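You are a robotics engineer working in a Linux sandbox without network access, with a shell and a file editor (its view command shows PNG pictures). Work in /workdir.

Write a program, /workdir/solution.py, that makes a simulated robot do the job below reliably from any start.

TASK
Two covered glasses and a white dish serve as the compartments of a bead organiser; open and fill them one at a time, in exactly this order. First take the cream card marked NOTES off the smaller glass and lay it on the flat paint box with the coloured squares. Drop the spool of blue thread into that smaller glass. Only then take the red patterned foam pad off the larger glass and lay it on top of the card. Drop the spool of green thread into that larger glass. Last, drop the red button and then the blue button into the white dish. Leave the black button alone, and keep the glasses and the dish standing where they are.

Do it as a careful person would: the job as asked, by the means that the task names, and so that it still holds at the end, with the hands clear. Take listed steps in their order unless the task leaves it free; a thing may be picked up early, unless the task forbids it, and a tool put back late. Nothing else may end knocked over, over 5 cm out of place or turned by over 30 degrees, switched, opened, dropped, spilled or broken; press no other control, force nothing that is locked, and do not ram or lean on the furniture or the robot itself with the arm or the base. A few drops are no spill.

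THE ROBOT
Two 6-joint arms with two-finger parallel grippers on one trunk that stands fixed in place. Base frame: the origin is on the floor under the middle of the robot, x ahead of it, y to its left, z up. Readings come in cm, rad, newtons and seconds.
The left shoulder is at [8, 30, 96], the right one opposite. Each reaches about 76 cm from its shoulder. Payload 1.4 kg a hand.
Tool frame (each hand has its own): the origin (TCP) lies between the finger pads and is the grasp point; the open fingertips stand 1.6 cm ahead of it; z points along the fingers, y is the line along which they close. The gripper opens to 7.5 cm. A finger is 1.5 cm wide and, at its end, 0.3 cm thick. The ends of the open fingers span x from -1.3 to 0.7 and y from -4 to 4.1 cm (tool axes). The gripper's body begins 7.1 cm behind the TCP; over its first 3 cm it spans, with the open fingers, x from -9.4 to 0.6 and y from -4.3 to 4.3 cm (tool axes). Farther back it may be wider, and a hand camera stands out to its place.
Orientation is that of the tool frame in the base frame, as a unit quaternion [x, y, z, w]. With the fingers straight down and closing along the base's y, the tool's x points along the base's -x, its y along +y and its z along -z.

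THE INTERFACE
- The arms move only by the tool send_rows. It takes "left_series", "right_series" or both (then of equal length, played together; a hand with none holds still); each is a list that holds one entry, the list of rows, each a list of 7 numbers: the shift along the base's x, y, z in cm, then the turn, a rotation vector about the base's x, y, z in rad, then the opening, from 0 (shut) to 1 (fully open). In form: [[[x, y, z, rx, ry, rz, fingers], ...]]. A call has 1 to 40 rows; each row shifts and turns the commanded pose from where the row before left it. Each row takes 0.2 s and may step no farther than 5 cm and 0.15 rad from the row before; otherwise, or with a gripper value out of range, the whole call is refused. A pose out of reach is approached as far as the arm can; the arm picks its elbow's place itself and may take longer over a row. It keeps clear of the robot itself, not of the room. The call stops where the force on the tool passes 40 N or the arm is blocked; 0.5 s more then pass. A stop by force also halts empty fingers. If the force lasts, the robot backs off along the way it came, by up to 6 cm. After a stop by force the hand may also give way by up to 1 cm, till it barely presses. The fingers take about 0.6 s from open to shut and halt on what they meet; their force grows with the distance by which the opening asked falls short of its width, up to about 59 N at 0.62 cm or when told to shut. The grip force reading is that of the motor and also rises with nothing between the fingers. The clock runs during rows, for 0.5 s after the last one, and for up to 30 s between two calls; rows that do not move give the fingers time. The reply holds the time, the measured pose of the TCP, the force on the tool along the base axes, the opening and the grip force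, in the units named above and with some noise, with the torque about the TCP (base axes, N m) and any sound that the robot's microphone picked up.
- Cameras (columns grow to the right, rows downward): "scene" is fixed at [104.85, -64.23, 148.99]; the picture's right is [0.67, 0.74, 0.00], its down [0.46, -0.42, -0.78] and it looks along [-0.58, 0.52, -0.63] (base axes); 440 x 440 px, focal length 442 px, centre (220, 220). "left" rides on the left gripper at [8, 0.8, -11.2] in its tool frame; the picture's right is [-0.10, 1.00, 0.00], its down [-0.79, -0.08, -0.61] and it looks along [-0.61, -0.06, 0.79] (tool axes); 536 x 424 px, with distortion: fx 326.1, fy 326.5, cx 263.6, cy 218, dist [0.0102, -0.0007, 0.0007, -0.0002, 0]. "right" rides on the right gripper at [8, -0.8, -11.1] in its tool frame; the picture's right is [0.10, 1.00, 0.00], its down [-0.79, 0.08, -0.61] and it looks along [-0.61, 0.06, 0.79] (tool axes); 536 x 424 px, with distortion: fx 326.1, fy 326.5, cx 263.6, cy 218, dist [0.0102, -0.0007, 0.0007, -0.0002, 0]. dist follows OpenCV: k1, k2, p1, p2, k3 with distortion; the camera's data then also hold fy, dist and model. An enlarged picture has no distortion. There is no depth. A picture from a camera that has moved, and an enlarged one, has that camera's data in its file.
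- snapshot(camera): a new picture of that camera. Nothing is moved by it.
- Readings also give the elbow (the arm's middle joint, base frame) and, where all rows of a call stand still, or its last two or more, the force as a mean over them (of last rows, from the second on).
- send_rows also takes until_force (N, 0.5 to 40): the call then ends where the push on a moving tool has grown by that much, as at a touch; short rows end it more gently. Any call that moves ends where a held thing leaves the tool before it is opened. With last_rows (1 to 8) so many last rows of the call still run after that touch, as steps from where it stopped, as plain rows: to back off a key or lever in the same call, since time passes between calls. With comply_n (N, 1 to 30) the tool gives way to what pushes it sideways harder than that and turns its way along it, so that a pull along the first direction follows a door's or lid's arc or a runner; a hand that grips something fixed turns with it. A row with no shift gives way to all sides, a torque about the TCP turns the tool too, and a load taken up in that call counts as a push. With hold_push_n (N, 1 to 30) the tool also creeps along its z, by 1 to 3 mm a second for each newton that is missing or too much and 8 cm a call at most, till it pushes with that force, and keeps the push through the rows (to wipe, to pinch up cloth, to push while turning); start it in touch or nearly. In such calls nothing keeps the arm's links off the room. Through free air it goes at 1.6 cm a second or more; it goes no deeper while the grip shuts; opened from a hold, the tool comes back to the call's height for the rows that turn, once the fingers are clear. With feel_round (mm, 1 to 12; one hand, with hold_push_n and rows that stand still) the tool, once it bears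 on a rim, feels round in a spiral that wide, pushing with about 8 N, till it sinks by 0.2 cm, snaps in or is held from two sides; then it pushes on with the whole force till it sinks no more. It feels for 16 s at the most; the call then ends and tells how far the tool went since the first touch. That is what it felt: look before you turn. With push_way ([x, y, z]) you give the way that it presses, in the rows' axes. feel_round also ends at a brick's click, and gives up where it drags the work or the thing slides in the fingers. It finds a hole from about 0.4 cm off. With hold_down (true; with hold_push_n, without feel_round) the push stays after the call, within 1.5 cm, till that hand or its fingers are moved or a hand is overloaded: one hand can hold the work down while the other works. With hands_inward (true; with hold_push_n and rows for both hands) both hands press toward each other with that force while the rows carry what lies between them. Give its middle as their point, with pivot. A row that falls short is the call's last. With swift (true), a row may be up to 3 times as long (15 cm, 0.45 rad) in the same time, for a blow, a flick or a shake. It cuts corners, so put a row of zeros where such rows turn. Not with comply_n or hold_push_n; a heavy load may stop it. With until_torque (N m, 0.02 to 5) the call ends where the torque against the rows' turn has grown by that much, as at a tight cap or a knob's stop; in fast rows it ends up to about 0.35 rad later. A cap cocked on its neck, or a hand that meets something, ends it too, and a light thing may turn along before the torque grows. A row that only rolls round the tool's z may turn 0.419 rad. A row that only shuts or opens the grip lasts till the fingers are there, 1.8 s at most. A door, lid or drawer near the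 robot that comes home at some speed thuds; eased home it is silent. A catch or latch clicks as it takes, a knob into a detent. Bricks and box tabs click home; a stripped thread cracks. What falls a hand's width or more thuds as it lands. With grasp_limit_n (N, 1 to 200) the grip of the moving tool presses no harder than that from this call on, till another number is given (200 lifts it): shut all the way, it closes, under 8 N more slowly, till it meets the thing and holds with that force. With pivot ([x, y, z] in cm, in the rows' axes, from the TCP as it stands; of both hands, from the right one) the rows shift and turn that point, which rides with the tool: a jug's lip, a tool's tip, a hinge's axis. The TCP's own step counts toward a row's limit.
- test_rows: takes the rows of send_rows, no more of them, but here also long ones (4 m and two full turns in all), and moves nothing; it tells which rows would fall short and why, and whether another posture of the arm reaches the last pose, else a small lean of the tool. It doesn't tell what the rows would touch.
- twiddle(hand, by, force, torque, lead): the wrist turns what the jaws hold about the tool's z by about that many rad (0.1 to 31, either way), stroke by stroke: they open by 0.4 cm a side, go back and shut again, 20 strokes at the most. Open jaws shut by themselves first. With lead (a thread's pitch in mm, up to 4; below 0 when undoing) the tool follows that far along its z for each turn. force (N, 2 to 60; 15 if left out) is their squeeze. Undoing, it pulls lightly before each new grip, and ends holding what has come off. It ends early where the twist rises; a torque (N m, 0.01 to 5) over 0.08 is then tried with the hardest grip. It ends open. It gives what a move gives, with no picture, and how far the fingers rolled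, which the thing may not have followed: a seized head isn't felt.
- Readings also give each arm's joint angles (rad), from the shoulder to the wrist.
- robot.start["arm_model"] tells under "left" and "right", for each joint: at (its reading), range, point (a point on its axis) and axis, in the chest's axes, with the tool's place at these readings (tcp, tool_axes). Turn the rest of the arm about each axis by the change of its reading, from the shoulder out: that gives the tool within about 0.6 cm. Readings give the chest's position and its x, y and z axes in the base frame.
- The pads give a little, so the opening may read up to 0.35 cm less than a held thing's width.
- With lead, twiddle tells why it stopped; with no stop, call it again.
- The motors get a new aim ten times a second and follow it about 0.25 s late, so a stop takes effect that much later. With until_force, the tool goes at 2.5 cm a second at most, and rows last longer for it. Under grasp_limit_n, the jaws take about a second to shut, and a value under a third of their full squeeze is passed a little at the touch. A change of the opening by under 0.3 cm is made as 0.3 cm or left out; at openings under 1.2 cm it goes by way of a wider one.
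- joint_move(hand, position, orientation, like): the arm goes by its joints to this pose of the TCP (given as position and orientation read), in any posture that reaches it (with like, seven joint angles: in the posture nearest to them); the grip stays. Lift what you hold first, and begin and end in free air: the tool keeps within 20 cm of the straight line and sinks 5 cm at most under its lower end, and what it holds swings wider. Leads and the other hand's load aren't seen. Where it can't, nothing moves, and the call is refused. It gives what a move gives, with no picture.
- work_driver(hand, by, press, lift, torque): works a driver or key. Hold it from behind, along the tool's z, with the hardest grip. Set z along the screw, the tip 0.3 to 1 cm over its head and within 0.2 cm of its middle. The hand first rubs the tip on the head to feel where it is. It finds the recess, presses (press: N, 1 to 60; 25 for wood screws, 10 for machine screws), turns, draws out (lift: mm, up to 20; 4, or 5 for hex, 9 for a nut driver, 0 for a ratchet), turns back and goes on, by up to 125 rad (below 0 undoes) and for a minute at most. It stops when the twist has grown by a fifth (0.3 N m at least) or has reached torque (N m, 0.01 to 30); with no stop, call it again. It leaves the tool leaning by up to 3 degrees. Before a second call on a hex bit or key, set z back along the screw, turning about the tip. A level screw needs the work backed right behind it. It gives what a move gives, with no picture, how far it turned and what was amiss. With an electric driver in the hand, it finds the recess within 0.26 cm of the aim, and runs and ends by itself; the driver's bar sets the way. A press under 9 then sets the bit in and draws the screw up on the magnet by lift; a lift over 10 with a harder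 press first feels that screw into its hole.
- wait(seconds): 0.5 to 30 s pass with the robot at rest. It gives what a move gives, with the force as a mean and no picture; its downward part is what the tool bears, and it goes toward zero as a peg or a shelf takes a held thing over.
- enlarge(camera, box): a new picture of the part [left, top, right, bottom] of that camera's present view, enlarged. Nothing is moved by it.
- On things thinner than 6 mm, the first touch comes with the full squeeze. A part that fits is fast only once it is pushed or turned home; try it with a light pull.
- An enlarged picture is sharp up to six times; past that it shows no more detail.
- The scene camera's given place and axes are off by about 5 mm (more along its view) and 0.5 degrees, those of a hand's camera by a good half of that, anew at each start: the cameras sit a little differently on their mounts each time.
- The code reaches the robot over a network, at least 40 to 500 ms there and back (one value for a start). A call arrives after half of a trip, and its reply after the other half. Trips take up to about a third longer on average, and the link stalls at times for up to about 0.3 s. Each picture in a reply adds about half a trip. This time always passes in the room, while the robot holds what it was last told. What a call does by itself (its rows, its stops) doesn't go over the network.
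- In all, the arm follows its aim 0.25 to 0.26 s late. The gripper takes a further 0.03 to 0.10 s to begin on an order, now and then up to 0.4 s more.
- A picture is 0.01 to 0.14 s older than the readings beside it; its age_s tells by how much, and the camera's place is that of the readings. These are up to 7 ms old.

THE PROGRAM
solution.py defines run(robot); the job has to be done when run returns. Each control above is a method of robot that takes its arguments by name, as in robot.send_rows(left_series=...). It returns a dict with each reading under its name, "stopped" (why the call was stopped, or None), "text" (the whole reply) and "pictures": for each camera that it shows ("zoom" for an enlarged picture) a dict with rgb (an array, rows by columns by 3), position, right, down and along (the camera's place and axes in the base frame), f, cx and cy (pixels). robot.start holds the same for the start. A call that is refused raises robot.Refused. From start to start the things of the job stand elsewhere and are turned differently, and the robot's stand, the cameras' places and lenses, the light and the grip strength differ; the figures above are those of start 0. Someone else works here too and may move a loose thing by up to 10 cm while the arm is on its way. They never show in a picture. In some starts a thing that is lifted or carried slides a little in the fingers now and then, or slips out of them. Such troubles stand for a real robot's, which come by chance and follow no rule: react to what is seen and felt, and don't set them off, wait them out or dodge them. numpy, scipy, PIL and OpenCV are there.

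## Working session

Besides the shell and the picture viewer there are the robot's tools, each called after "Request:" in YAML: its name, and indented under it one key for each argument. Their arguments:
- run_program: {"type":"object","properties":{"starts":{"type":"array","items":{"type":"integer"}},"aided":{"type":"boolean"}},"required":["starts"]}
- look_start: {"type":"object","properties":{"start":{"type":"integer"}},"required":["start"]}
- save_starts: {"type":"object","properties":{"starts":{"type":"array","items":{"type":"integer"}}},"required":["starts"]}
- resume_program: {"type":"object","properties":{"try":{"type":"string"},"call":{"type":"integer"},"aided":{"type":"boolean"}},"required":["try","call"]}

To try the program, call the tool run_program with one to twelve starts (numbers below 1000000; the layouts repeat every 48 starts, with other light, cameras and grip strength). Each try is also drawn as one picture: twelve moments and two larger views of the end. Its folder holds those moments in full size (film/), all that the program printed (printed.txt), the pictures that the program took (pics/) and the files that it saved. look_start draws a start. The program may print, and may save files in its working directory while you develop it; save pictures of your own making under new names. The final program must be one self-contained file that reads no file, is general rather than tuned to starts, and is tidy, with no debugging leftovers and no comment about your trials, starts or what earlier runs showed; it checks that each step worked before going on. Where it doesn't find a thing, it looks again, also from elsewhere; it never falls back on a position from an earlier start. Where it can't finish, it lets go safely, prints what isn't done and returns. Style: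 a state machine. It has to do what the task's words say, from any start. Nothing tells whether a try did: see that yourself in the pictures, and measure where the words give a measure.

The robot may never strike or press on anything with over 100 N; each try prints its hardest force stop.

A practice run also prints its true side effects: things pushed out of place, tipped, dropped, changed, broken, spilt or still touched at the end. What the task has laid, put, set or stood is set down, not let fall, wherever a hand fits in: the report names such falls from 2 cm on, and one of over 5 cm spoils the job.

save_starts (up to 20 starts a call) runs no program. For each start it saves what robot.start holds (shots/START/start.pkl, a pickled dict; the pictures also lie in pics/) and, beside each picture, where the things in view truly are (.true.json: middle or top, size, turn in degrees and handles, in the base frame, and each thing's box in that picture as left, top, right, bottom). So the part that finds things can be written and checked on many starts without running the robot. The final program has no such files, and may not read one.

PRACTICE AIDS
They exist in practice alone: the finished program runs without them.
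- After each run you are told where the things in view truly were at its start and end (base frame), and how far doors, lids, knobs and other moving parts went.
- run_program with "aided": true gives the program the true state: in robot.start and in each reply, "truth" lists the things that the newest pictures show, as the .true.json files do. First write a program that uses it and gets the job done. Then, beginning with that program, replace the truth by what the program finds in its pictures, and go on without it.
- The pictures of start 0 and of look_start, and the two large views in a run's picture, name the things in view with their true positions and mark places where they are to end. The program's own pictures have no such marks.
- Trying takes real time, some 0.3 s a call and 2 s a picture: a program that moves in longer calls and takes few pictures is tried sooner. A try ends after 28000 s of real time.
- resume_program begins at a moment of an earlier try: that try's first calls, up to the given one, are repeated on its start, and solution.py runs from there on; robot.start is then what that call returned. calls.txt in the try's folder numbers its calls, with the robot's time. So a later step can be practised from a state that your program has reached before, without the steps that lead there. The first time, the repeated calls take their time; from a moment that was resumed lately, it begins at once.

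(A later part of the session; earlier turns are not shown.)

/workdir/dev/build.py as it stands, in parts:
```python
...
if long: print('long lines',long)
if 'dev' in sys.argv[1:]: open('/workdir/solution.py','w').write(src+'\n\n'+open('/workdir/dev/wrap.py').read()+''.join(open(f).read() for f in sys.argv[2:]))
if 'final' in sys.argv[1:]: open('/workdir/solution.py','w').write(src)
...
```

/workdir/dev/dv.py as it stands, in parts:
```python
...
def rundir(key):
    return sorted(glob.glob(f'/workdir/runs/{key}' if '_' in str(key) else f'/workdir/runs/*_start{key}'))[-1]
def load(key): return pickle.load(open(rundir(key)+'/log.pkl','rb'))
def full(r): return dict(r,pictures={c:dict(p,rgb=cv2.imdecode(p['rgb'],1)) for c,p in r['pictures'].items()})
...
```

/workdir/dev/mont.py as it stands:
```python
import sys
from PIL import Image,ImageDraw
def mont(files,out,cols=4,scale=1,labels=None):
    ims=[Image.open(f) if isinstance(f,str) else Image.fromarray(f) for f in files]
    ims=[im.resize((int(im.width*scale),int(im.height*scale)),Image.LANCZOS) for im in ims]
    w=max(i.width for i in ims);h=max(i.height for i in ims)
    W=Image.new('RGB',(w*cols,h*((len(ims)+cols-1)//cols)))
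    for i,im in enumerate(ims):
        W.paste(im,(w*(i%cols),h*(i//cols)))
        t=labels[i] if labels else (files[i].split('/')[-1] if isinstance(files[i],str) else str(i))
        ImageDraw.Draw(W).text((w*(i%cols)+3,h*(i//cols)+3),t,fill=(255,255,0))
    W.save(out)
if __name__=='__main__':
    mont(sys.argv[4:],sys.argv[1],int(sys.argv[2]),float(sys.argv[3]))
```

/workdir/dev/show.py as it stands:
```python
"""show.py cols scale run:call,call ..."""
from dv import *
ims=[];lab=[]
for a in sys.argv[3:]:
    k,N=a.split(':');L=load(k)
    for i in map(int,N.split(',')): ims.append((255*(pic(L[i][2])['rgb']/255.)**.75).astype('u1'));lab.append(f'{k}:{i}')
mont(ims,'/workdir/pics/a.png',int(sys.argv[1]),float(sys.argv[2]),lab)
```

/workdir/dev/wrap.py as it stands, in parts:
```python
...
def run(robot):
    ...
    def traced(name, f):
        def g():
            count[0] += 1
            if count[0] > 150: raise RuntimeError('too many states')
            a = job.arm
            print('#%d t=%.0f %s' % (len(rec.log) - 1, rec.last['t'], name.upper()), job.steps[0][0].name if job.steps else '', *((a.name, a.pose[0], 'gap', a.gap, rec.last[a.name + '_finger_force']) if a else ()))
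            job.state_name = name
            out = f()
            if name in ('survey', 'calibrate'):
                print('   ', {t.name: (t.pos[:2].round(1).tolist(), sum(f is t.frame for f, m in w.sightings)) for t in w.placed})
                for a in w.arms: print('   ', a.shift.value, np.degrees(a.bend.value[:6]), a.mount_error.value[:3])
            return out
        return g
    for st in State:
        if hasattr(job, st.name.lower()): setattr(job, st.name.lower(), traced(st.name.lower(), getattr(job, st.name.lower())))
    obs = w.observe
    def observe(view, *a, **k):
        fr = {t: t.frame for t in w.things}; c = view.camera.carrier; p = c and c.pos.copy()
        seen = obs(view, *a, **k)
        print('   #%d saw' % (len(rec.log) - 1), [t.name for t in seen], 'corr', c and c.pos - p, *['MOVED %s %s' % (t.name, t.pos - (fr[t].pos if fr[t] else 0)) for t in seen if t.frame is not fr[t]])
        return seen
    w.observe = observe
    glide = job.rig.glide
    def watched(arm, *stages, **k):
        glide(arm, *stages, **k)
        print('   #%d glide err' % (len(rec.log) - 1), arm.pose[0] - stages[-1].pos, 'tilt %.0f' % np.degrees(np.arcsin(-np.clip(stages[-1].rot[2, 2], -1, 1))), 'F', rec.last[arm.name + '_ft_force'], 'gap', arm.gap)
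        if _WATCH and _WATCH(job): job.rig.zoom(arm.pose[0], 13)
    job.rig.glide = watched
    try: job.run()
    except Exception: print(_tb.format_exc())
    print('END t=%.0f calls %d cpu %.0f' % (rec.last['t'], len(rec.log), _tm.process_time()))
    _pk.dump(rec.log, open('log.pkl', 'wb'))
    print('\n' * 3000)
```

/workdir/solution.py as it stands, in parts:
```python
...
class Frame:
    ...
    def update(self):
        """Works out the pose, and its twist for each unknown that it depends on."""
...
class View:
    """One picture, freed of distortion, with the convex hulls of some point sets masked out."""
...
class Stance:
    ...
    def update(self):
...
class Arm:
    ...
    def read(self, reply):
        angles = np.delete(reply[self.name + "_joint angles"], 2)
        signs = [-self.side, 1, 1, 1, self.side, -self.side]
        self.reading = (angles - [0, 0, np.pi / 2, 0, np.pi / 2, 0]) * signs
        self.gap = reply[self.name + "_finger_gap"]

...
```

View /workdir/pics/a.png

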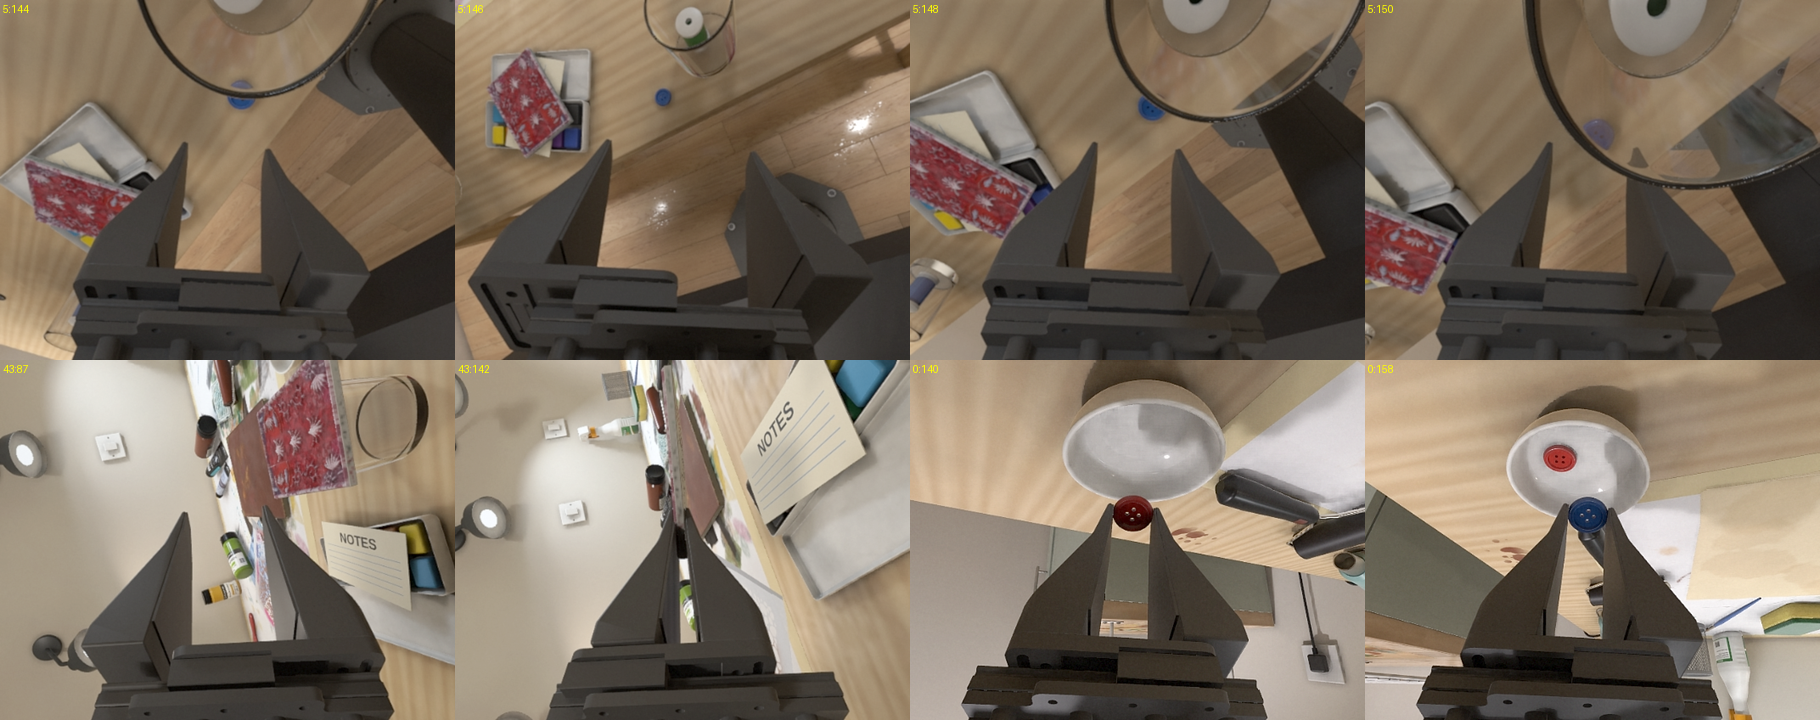

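```bash
cd /workdir && cat > dev/calls.py <<'EOF'
from dv import *
L=load(sys.argv[1])
for i in range(int(sys.argv[2]),min(len(L),int(sys.argv[3])+1)):
    n,k,r=L[i]
    if n!='send_rows': print(i,n);continue
    h='left' if 'left_series' in k else 'right';R=np.array(k[h+'_series'][0])
    print(i,h[0],len(R),R[:,:3].sum(0),'t',r['t'],r[h+'_position'],'F',r[h+'_ft_force'],'M',r[h+'_moment'],'gap',r[h+'_finger_gap'],r[h+'_finger_force'],(r['stopped'] or '')[:60])
EOF
python dev/calls.py 5 147 158; python - <<'EOF'
import sys;sys.path.insert(0,'dev')
from dv import *
print([l for l in load('5')[158][2]['text'].split('\n') if not l.startswith(('left','right','chest'))])
EOF
ls runs/009_start5/film; python dev/t8.py 0 1 3 5 7 13 43 2>/dev/null | egrep ' (1|3) '
```

```text
147 r 9 [ 12.08   3.9  -11.72] t 312.0 [39.67, 8.6, 88.88] F [4.6, 6.5, 1.9] M [-0.09, -0.02, -0.02] gap 4.21 0.0 
148 snapshot
149 r 10 [-0.01 -0.03 -5.11] t 314.9 [39.6, 8.56, 84.0] F [-1.2, -0.7, 1.4] M [-0.05, -0.03, -0.02] gap 4.21 0.0 
150 snapshot
151 r 2 [-0.18 -0.06 -0.45] t 316.2 [39.49, 8.5, 83.45] F [-1.8, -1.6, 1.1] M [0.0, 0.02, -0.03] gap 4.21 0.0 
152 r 2 [ 0.08 -0.    0.56] t 317.1 [39.54, 8.47, 83.29] F [2.7, 3.6, 0.1] M [-0.03, 0.0, 0.0] gap 4.21 0.0 
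153 r 2 [0.05 0.14 0.72] t 318.1 [39.46, 8.45, 83.39] F [4.6, 5.8, -0.5] M [-0.06, 0.01, 0.01] gap 4.21 0.1 
154 r 5 [ 0.05 -0.08 -2.57] t 319.9 [39.65, 8.56, 82.1] F [-5.2, -5.9, -0.4] M [-0.02, -0.09, -0.02] gap 4.21 0.1 
155 r 2 [-0.17  0.18  0.45] t 320.9 [39.52, 8.72, 81.93] F [2.8, 3.3, 0.7] M [-0.03, 0.1, 0.0] gap 4.21 0.0 
156 r 2 [ 0.13 -0.27  0.13] t 321.9 [39.62, 8.58, 81.96] F [4.6, 7.4, 0.1] M [-0.08, 0.03, -0.07] gap 4.21 0.0 
157 r 4 [-0.08  0.16  0.19] t 323.4 [39.49, 8.52, 82.11] F [3.7, 3.9, -0.5] M [0.0, -0.01, 0.01] gap 4.21 0.0 
158 r 2 [0. 0. 0.] t 324.9 [39.6, 8.65, 82.58] F [0.3, 0.4, 0.1] M [-0.02, -0.02, -0.01] gap 1.73 0.0 stopped in row 1 (right hand): the force on the tool passed 
['t: 324.9', 'stops so far: 1, the hardest at 40 N', 'stopped in row 1 (right hand): the force on the tool passed its limit at 40 N (the readings are from after the stop); the commanded pose is now the measured one']
00_0s.png
01_21s.png
02_48s.png
03_68s.png
04_95s.png
05_116s.png
06_139s.png
07_168s.png
08_204s.png
09_243s.png
10_287s.png
11_325s.png
left 1 + [0.28 0.42 0.12 0.15 0.71 0.92] - [-0.15 -0.89 -0.73   nan -0.31 -0.04]
left 3 + [0.33 0.62 0.07 0.03 0.64 0.42] - [-0.12 -0.31 -0.44 -0.76 -0.43 -0.07]
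right 1 + [0.3  0.64 0.31 0.39 0.29 0.19] - [-0.2  -0.84 -0.5  -0.25 -0.33 -0.23]
right 3 + [0.18 0.62 0.3  0.6  0.33 0.43] - [-0.1  -0.42 -0.67 -0.16 -0.46 -0.19]
left 1 + [0.16 0.78 0.49 0.59 0.41 0.43] - [  nan -1.01 -0.45 -0.48 -0.35   nan]
left 3 + [0.23 0.57 0.42 0.34 0.42 0.4 ] - [-0.26 -0.39 -0.36 -0.74 -0.47 -0.2 ]
right 1 + [0.12 0.61 0.18 0.51 0.33 0.41] - [-0.29 -0.9  -0.62 -0.38 -0.11 -0.35]
right 3 + [0.12 0.62 0.11 0.37 0.51 0.24] - [-0.23 -0.33 -0.72 -0.18 -0.14 -0.58]
left 1 + [ 0.31  0.87 -0.36  0.11  0.28  0.36] - [  nan -0.49 -0.91 -0.45 -0.2  -0.29]
left 3 + [0.28 0.57 0.24 0.16 0.29 0.34] - [-0.16 -0.2  -0.36 -0.43 -0.47 -0.15]
right 1 + [0.12 0.29 0.74 0.2  0.41 0.3 ] - [-0.31 -1.25 -0.09 -0.29 -0.1  -0.01]
right 3 + [0.13 0.36 0.27 0.34 0.36 0.41] - [-0.32 -0.81 -0.32 -0.49 -0.31 -0.32]
left 1 + [0.14 0.45 0.42 0.33 0.21 0.3 ] - [-0.18 -0.61 -0.38 -0.34 -0.51 -0.08]
left 3 + [0.16 0.6  0.62 0.3  0.27 0.37] - [-0.11 -0.48 -0.16 -0.62 -0.64 -0.2 ]
right 1 + [0.18 0.42 1.1  0.2  0.23 0.25] - [-0.23 -1.01 -0.24 -0.64 -0.35   nan]
right 3 + [0.15 0.57 0.47 0.32 0.36 0.37] - [-0.16 -0.59 -0.08 -0.51 -0.35 -0.3 ]
left 1 + [0.32 0.31 0.62 0.59 0.18 0.39] - [-0.21 -0.96 -0.12 -0.5  -0.49 -0.15]
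left 3 + [0.41 0.36 0.32 0.35 0.41 0.42] - [-0.17 -0.5  -0.06 -0.28 -0.55 -0.19]
right 1 + [  nan   nan  0.24 -0.06  0.38   nan] - [-0.01 -0.61 -0.66 -0.09 -0.15   nan]
right 3 + [0.3  0.85 0.35 0.14 0.45 0.37] - [-0.13 -0.59 -0.37 -0.18 -0.38 -0.06]
left 1 + [ nan 0.69 0.23 0.47 0.4  0.22] - [-0.22 -1.17 -1.03   nan -0.26   nan]
left 3 + [-0.    0.79  0.24  0.17  0.27  0.32] - [-0.11 -0.37 -0.49 -0.39 -0.44 -0.32]
right 1 + [0.3  0.95 0.49 0.14 0.19 0.4 ] - [-0.22 -0.92 -0.48 -0.11 -0.4  -0.44]
right 3 + [0.19 0.8  0.43 0.26 0.36 0.26] - [-0.08 -0.41 -0.54 -0.54 -0.53 -0.3 ]
left 1 + [0.38 0.5  0.67 0.42 0.59 0.39] - [-0.07 -0.79 -0.22 -0.72 -0.4  -0.24]
left 3 + [0.49 0.44 0.46 0.33 0.06 0.57] - [-0.24 -0.57 -0.32 -0.58 -0.44 -0.3 ]
right 1 + [0.   0.63 1.06 0.17 0.75  nan] - [-0.34 -0.61 -0.29 -0.36 -0.23   nan]
right 3 + [0.05 0.48 0.47 0.35 0.62 0.25] - [-0.77 -0.74 -0.36 -0.66 -0.28 -0.59]
```

```bash
cd /workdir
python - <<'EOF'
p='/workdir/dev/wrap.py';s=open(p).read()
s=s.replace('''    obs = w.observe
''','''    cases = []; pending = []; init = View.__init__
    def vinit(v, picture, camera, hulls, margin, *a, **k):
        init(v, picture, camera, hulls, margin, *a, **k); pending.append(dict(i=len(rec.log) - 1, cam=camera, hulls=hulls, margin=margin, state=job.state_name, step=job.steps and [t.name for t in job.steps[0]]))
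    View.__init__ = vinit
    def flush():
        for c in pending:
            cam = c.pop('cam'); cam.update(); cases.append(dict(c, pose=(cam.pos, cam.rot), things={t.name: (t.pos, t.frame.rot, t.support and t.support.name) for t in w.placed}))
        pending.clear()
    obs = w.observe
''').replace("        return seen\n","        flush()\n        return seen\n").replace("            if name in ('survey', 'calibrate'):\n","            if name == 'calibrate':\n                flush()\n")
s=s.replace("    _pk.dump(rec.log,","    View.__init__ = init; flush(); _pk.dump(cases, open('cases.pkl', 'wb'))\n    _pk.dump(rec.log,")
open(p,'w').write(s)
EOF
cat > dev/replay.py <<'EOF'
"""replays logged replies through the run's own program (with the present wrapper)"""
from dv import *
import io,contextlib,shutil
class Fake:
    class Refused(Exception): pass
    def __init__(s,L): s.L=L;s.i=0;s.start=full(L[0][2])
    def __getattr__(s,n):
        def f(**k):
            s.i+=1;assert s.L[s.i][0]==n,(s.i,n,s.L[s.i][0]);return full(s.L[s.i][2])
        return f
def module(key):
    import types;m=types.ModuleType('rp');sys.modules['rp']=m
    exec(open(rundir(key)+'/solution.py').read().split('# ---- dev wrapper')[0]+open('/workdir/dev/wrap.py').read(),m.__dict__);return m
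if __name__=='__main__':
  os.makedirs('/tmp/rp',exist_ok=True);os.chdir('/tmp/rp')
  for key in sys.argv[1:]:
    o=io.StringIO()
    with contextlib.redirect_stdout(o): module(key).run(Fake(load(key)))
    print(key,[l for l in o.getvalue().split('\n') if l][-2:]);shutil.copy('cases.pkl',rundir(key))
EOF
(ulimit -v 3000000; timeout 550 python dev/replay.py 12 0 1 3 5 7 13 25 43 | cut -c1-200); python dev/show.py 4 0.85 25:6,31,17 0:108 7:104 1:102 3:43 13:44
```

```text
12 ["AssertionError: (46, 'snapshot', 'enlarge')", 'END t=107 calls 46 cpu 11']
0 ['#167 t=379 FINISH  right [ 58.33 -43.55  93.94] gap 7.5 0.0', 'END t=384 calls 169 cpu 34']
1 ['#155 t=392 FINISH  right [ 56.39 -34.81  93.23] gap 7.49 0.1', 'END t=397 calls 157 cpu 56']
3 ['#161 t=408 FINISH  right [ 50.78 -41.57  94.37] gap 7.49 0.0', 'END t=413 calls 163 cpu 80']
5 ['rp.Setback: stopped in row 1 (right hand): the force on the tool passed its limit at 40 N (the readings are from after the stop); the commanded pose is now the measured one', 'END t=325 calls 159 
7 ['#166 t=389 FINISH  left [54.74  7.23 93.4 ] gap 7.45 0.0', 'END t=395 calls 168 cpu 120']
13 ['#172 t=427 FINISH  right [ 57.16 -35.19  93.73] gap 7.5 0.0', 'END t=433 calls 174 cpu 139']
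25 ["AttributeError: 'NoneType' object has no attribute 'rot'", 'END t=194 calls 83 cpu 150']
43 ['#216 t=448 FINISH  right [57.8  -7.13 92.44] gap 7.5 0.1', 'END t=453 calls 218 cpu 175']
```

View /workdir/pics/a.png

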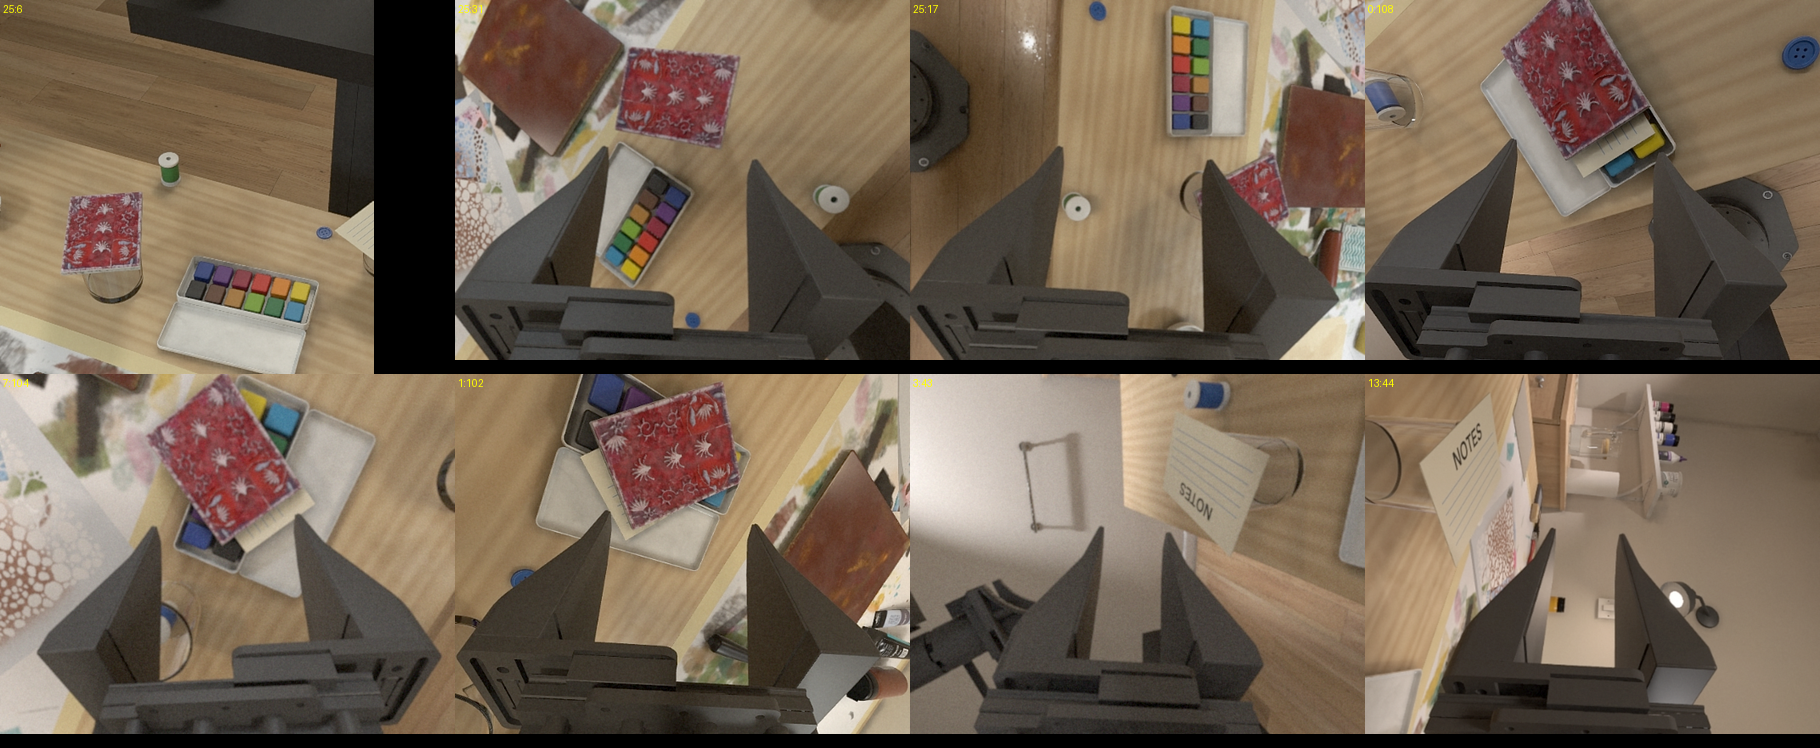

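```bash
cd /workdir && wc -l dev/src/* && cat dev/build.py && cat dev/wrap.py && cat dev/dv.py
```

```text
  218 dev/src/1_geometry.py
  158 dev/src/2_things.py
  218 dev/src/3_vision.py
  290 dev/src/4_world.py
  249 dev/src/5_planning.py
  129 dev/src/6_control.py
  165 dev/src/7_job.py
 1427 total
"""python dev/build.py [dev]: joins dev/src into solution.py (dev: with the recording wrapper); always writes dev/sol.py"""
import glob,sys
src='\n\n'.join(open(f).read() for f in sorted(glob.glob('/workdir/dev/src/*.py')))
open('/workdir/dev/sol.py','w').write(src)
long=[i+1 for i,l in enumerate(src.split('\n')) if len(l)>100]
if long: print('long lines',long)
if 'dev' in sys.argv[1:]: open('/workdir/solution.py','w').write(src+'\n\n'+open('/workdir/dev/wrap.py').read()+''.join(open(f).read() for f in sys.argv[2:]))
if 'final' in sys.argv[1:]: open('/workdir/solution.py','w').write(src)
print(src.count('\n'),'lines')
# ---- dev wrapper
import pickle as _pk, time as _tm, traceback as _tb
np.set_printoptions(precision=2, suppress=True, linewidth=170)
_WATCH = False
class _Rec:
    def __init__(s, r): s.r = r; s.start = r.start; s.Refused = r.Refused; s.log = []; s.keep('start', {}, r.start); s.last = r.start
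    def keep(s, n, k, r):
        r = dict(r); r['pictures'] = {c: dict(p, rgb=cv2.imencode('.png', p['rgb'])[1]) for c, p in r.get('pictures', {}).items()}; s.log.append((n, k, r))
    def __getattr__(s, n):
        def f(**k):
            r = getattr(s.r, n)(**k); s.keep(n, k, r)
            if 't' in r and 'left_position' in r: s.last = r
            odd = [l for l in r['text'].split('\n') if l and not l.startswith(('t:', 'left', 'right', 'chest', 'truth'))]
            if n == 'send_rows' and (odd or r['stopped']): print('   #%d' % (len(s.log) - 1), r['stopped'], odd)
            return r
        return f
def run(robot):
    rec = _Rec(robot); job = Job(rec); w = job.world; count = [0]
    def traced(name, f):
        def g():
            count[0] += 1
            if count[0] > 150: raise RuntimeError('too many states')
            a = job.arm
            print('#%d t=%.0f %s' % (len(rec.log) - 1, rec.last['t'], name.upper()), job.steps[0][0].name if job.steps else '', *((a.name, a.pose[0], 'gap', a.gap, rec.last[a.name + '_finger_force']) if a else ()))
            job.state_name = name
            out = f()
            if name == 'calibrate':
                flush()
                print('   ', {t.name: (t.pos[:2].round(1).tolist(), sum(f is t.frame for f, m in w.sightings)) for t in w.placed})
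                for a in w.arms: print('   ', a.shift.value, np.degrees(a.bend.value[:6]), a.mount_error.value[:3])
            return out
        return g
    for st in State:
        if hasattr(job, st.name.lower()): setattr(job, st.name.lower(), traced(st.name.lower(), getattr(job, st.name.lower())))
    cases = []; pending = []; init = View.__init__
    def vinit(v, picture, camera, hulls, margin, *a, **k):
        init(v, picture, camera, hulls, margin, *a, **k); pending.append(dict(i=len(rec.log) - 1, cam=camera, hulls=hulls, margin=margin, state=job.state_name, step=job.steps and [t.name for t in job.steps[0]]))
    View.__init__ = vinit
    def flush():
        for c in pending:
            cam = c.pop('cam'); cam.update(); cases.append(dict(c, pose=(cam.pos, cam.rot), things={t.name: (t.pos, t.frame.rot, t.support and t.support.name) for t in w.placed}))
        pending.clear()
    obs = w.observe
    def observe(view, *a, **k):
        fr = {t: t.frame for t in w.things}; c = view.camera.carrier; p = c and c.pos.copy()
        seen = obs(view, *a, **k)
        print('   #%d saw' % (len(rec.log) - 1), [t.name for t in seen], 'corr', c and c.pos - p, *['MOVED %s %s' % (t.name, t.pos - (fr[t].pos if fr[t] else 0)) for t in seen if t.frame is not fr[t]])
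        flush()
        return seen
    w.observe = observe
    glide = job.rig.glide
    def watched(arm, *stages, **k):
        glide(arm, *stages, **k)
        print('   #%d glide err' % (len(rec.log) - 1), arm.pose[0] - stages[-1].pos, 'tilt %.0f' % np.degrees(np.arcsin(-np.clip(stages[-1].rot[2, 2], -1, 1))), 'F', rec.last[arm.name + '_ft_force'], 'gap', arm.gap)
        if _WATCH and _WATCH(job): job.rig.zoom(arm.pose[0], 13)
    job.rig.glide = watched
    try: job.run()
    except Exception: print(_tb.format_exc())
    print('END t=%.0f calls %d cpu %.0f' % (rec.last['t'], len(rec.log), _tm.process_time()))
    View.__init__ = init; flush(); _pk.dump(cases, open('cases.pkl', 'wb'))
    _pk.dump(rec.log, open('log.pkl', 'wb'))
    print('\n' * 3000)
"""offline helpers around dev/sol.py"""
import os;os.environ['OPENBLAS_NUM_THREADS']='1'
import sys;sys.path.insert(0,'/workdir/dev')
import pickle,time,json,glob
import sol
from sol import *
from mont import mont
np.set_printoptions(precision=2,suppress=True,linewidth=170)
def named(truth):
    T=[t for t in truth if 'size' in t];out={}
    for nm,names in(('thread spool',('green spool','blue spool')),('button',('red button','blue button','black button'))):
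        L=sorted([t for t in T if t['name']==nm],key=lambda t:t['centre'][1])
        if len(L)==len(names): out.update(zip(names,L))
    for t in T:
        k={'chipboard journal card':'card','paint box':'paint box','damask foam stamp':'foam pad','glue dish':'white dish','glass of colour wash':'smaller glass','rinse glass':'larger glass'}.get(t['name'])
        if k: out[k]=t
    return {k:(np.r_[t['centre'][:2],t['foot_top_z'][0]],turn(2,np.radians(t['yaw']+90*(k=='foam pad')))) for k,t in out.items()}
def draw(world,view,g=0.7):
    im=(255*(view.image/255.)**g*(0.6+0.4*view.free[...,None])).astype('u1').copy()
    for t in world.placed:
        if view.camera.local(t.pos)[2]<2: continue
        P=t.hull if not t.shape.rims else place(*t.pose,np.vstack([p[1] for p in t.shape.outline((view.camera.pos-t.pos)@t.frame.rot)]))
        for u in view.camera.project(P):
            if abs(u).max()<2000: cv2.circle(im,tuple(np.rint(u).astype(int).tolist()),1,(255,0,255),-1)
    for f,m in world.sightings:
        if m.camera is view.camera:
            for u in m.edges[:,5:]: cv2.circle(im,tuple(np.rint(u).astype(int).tolist()),1,(0,255,0),-1)
    return im
def rundir(key):
    return sorted(glob.glob(f'/workdir/runs/{key}' if '_' in str(key) else f'/workdir/runs/*_start{key}'))[-1]
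def load(key): return pickle.load(open(rundir(key)+'/log.pkl','rb'))
def full(r): return dict(r,pictures={c:dict(p,rgb=cv2.imdecode(p['rgb'],1)) for c,p in r['pictures'].items()})
def pic(r): return list(full(r)['pictures'].values())[0]
```

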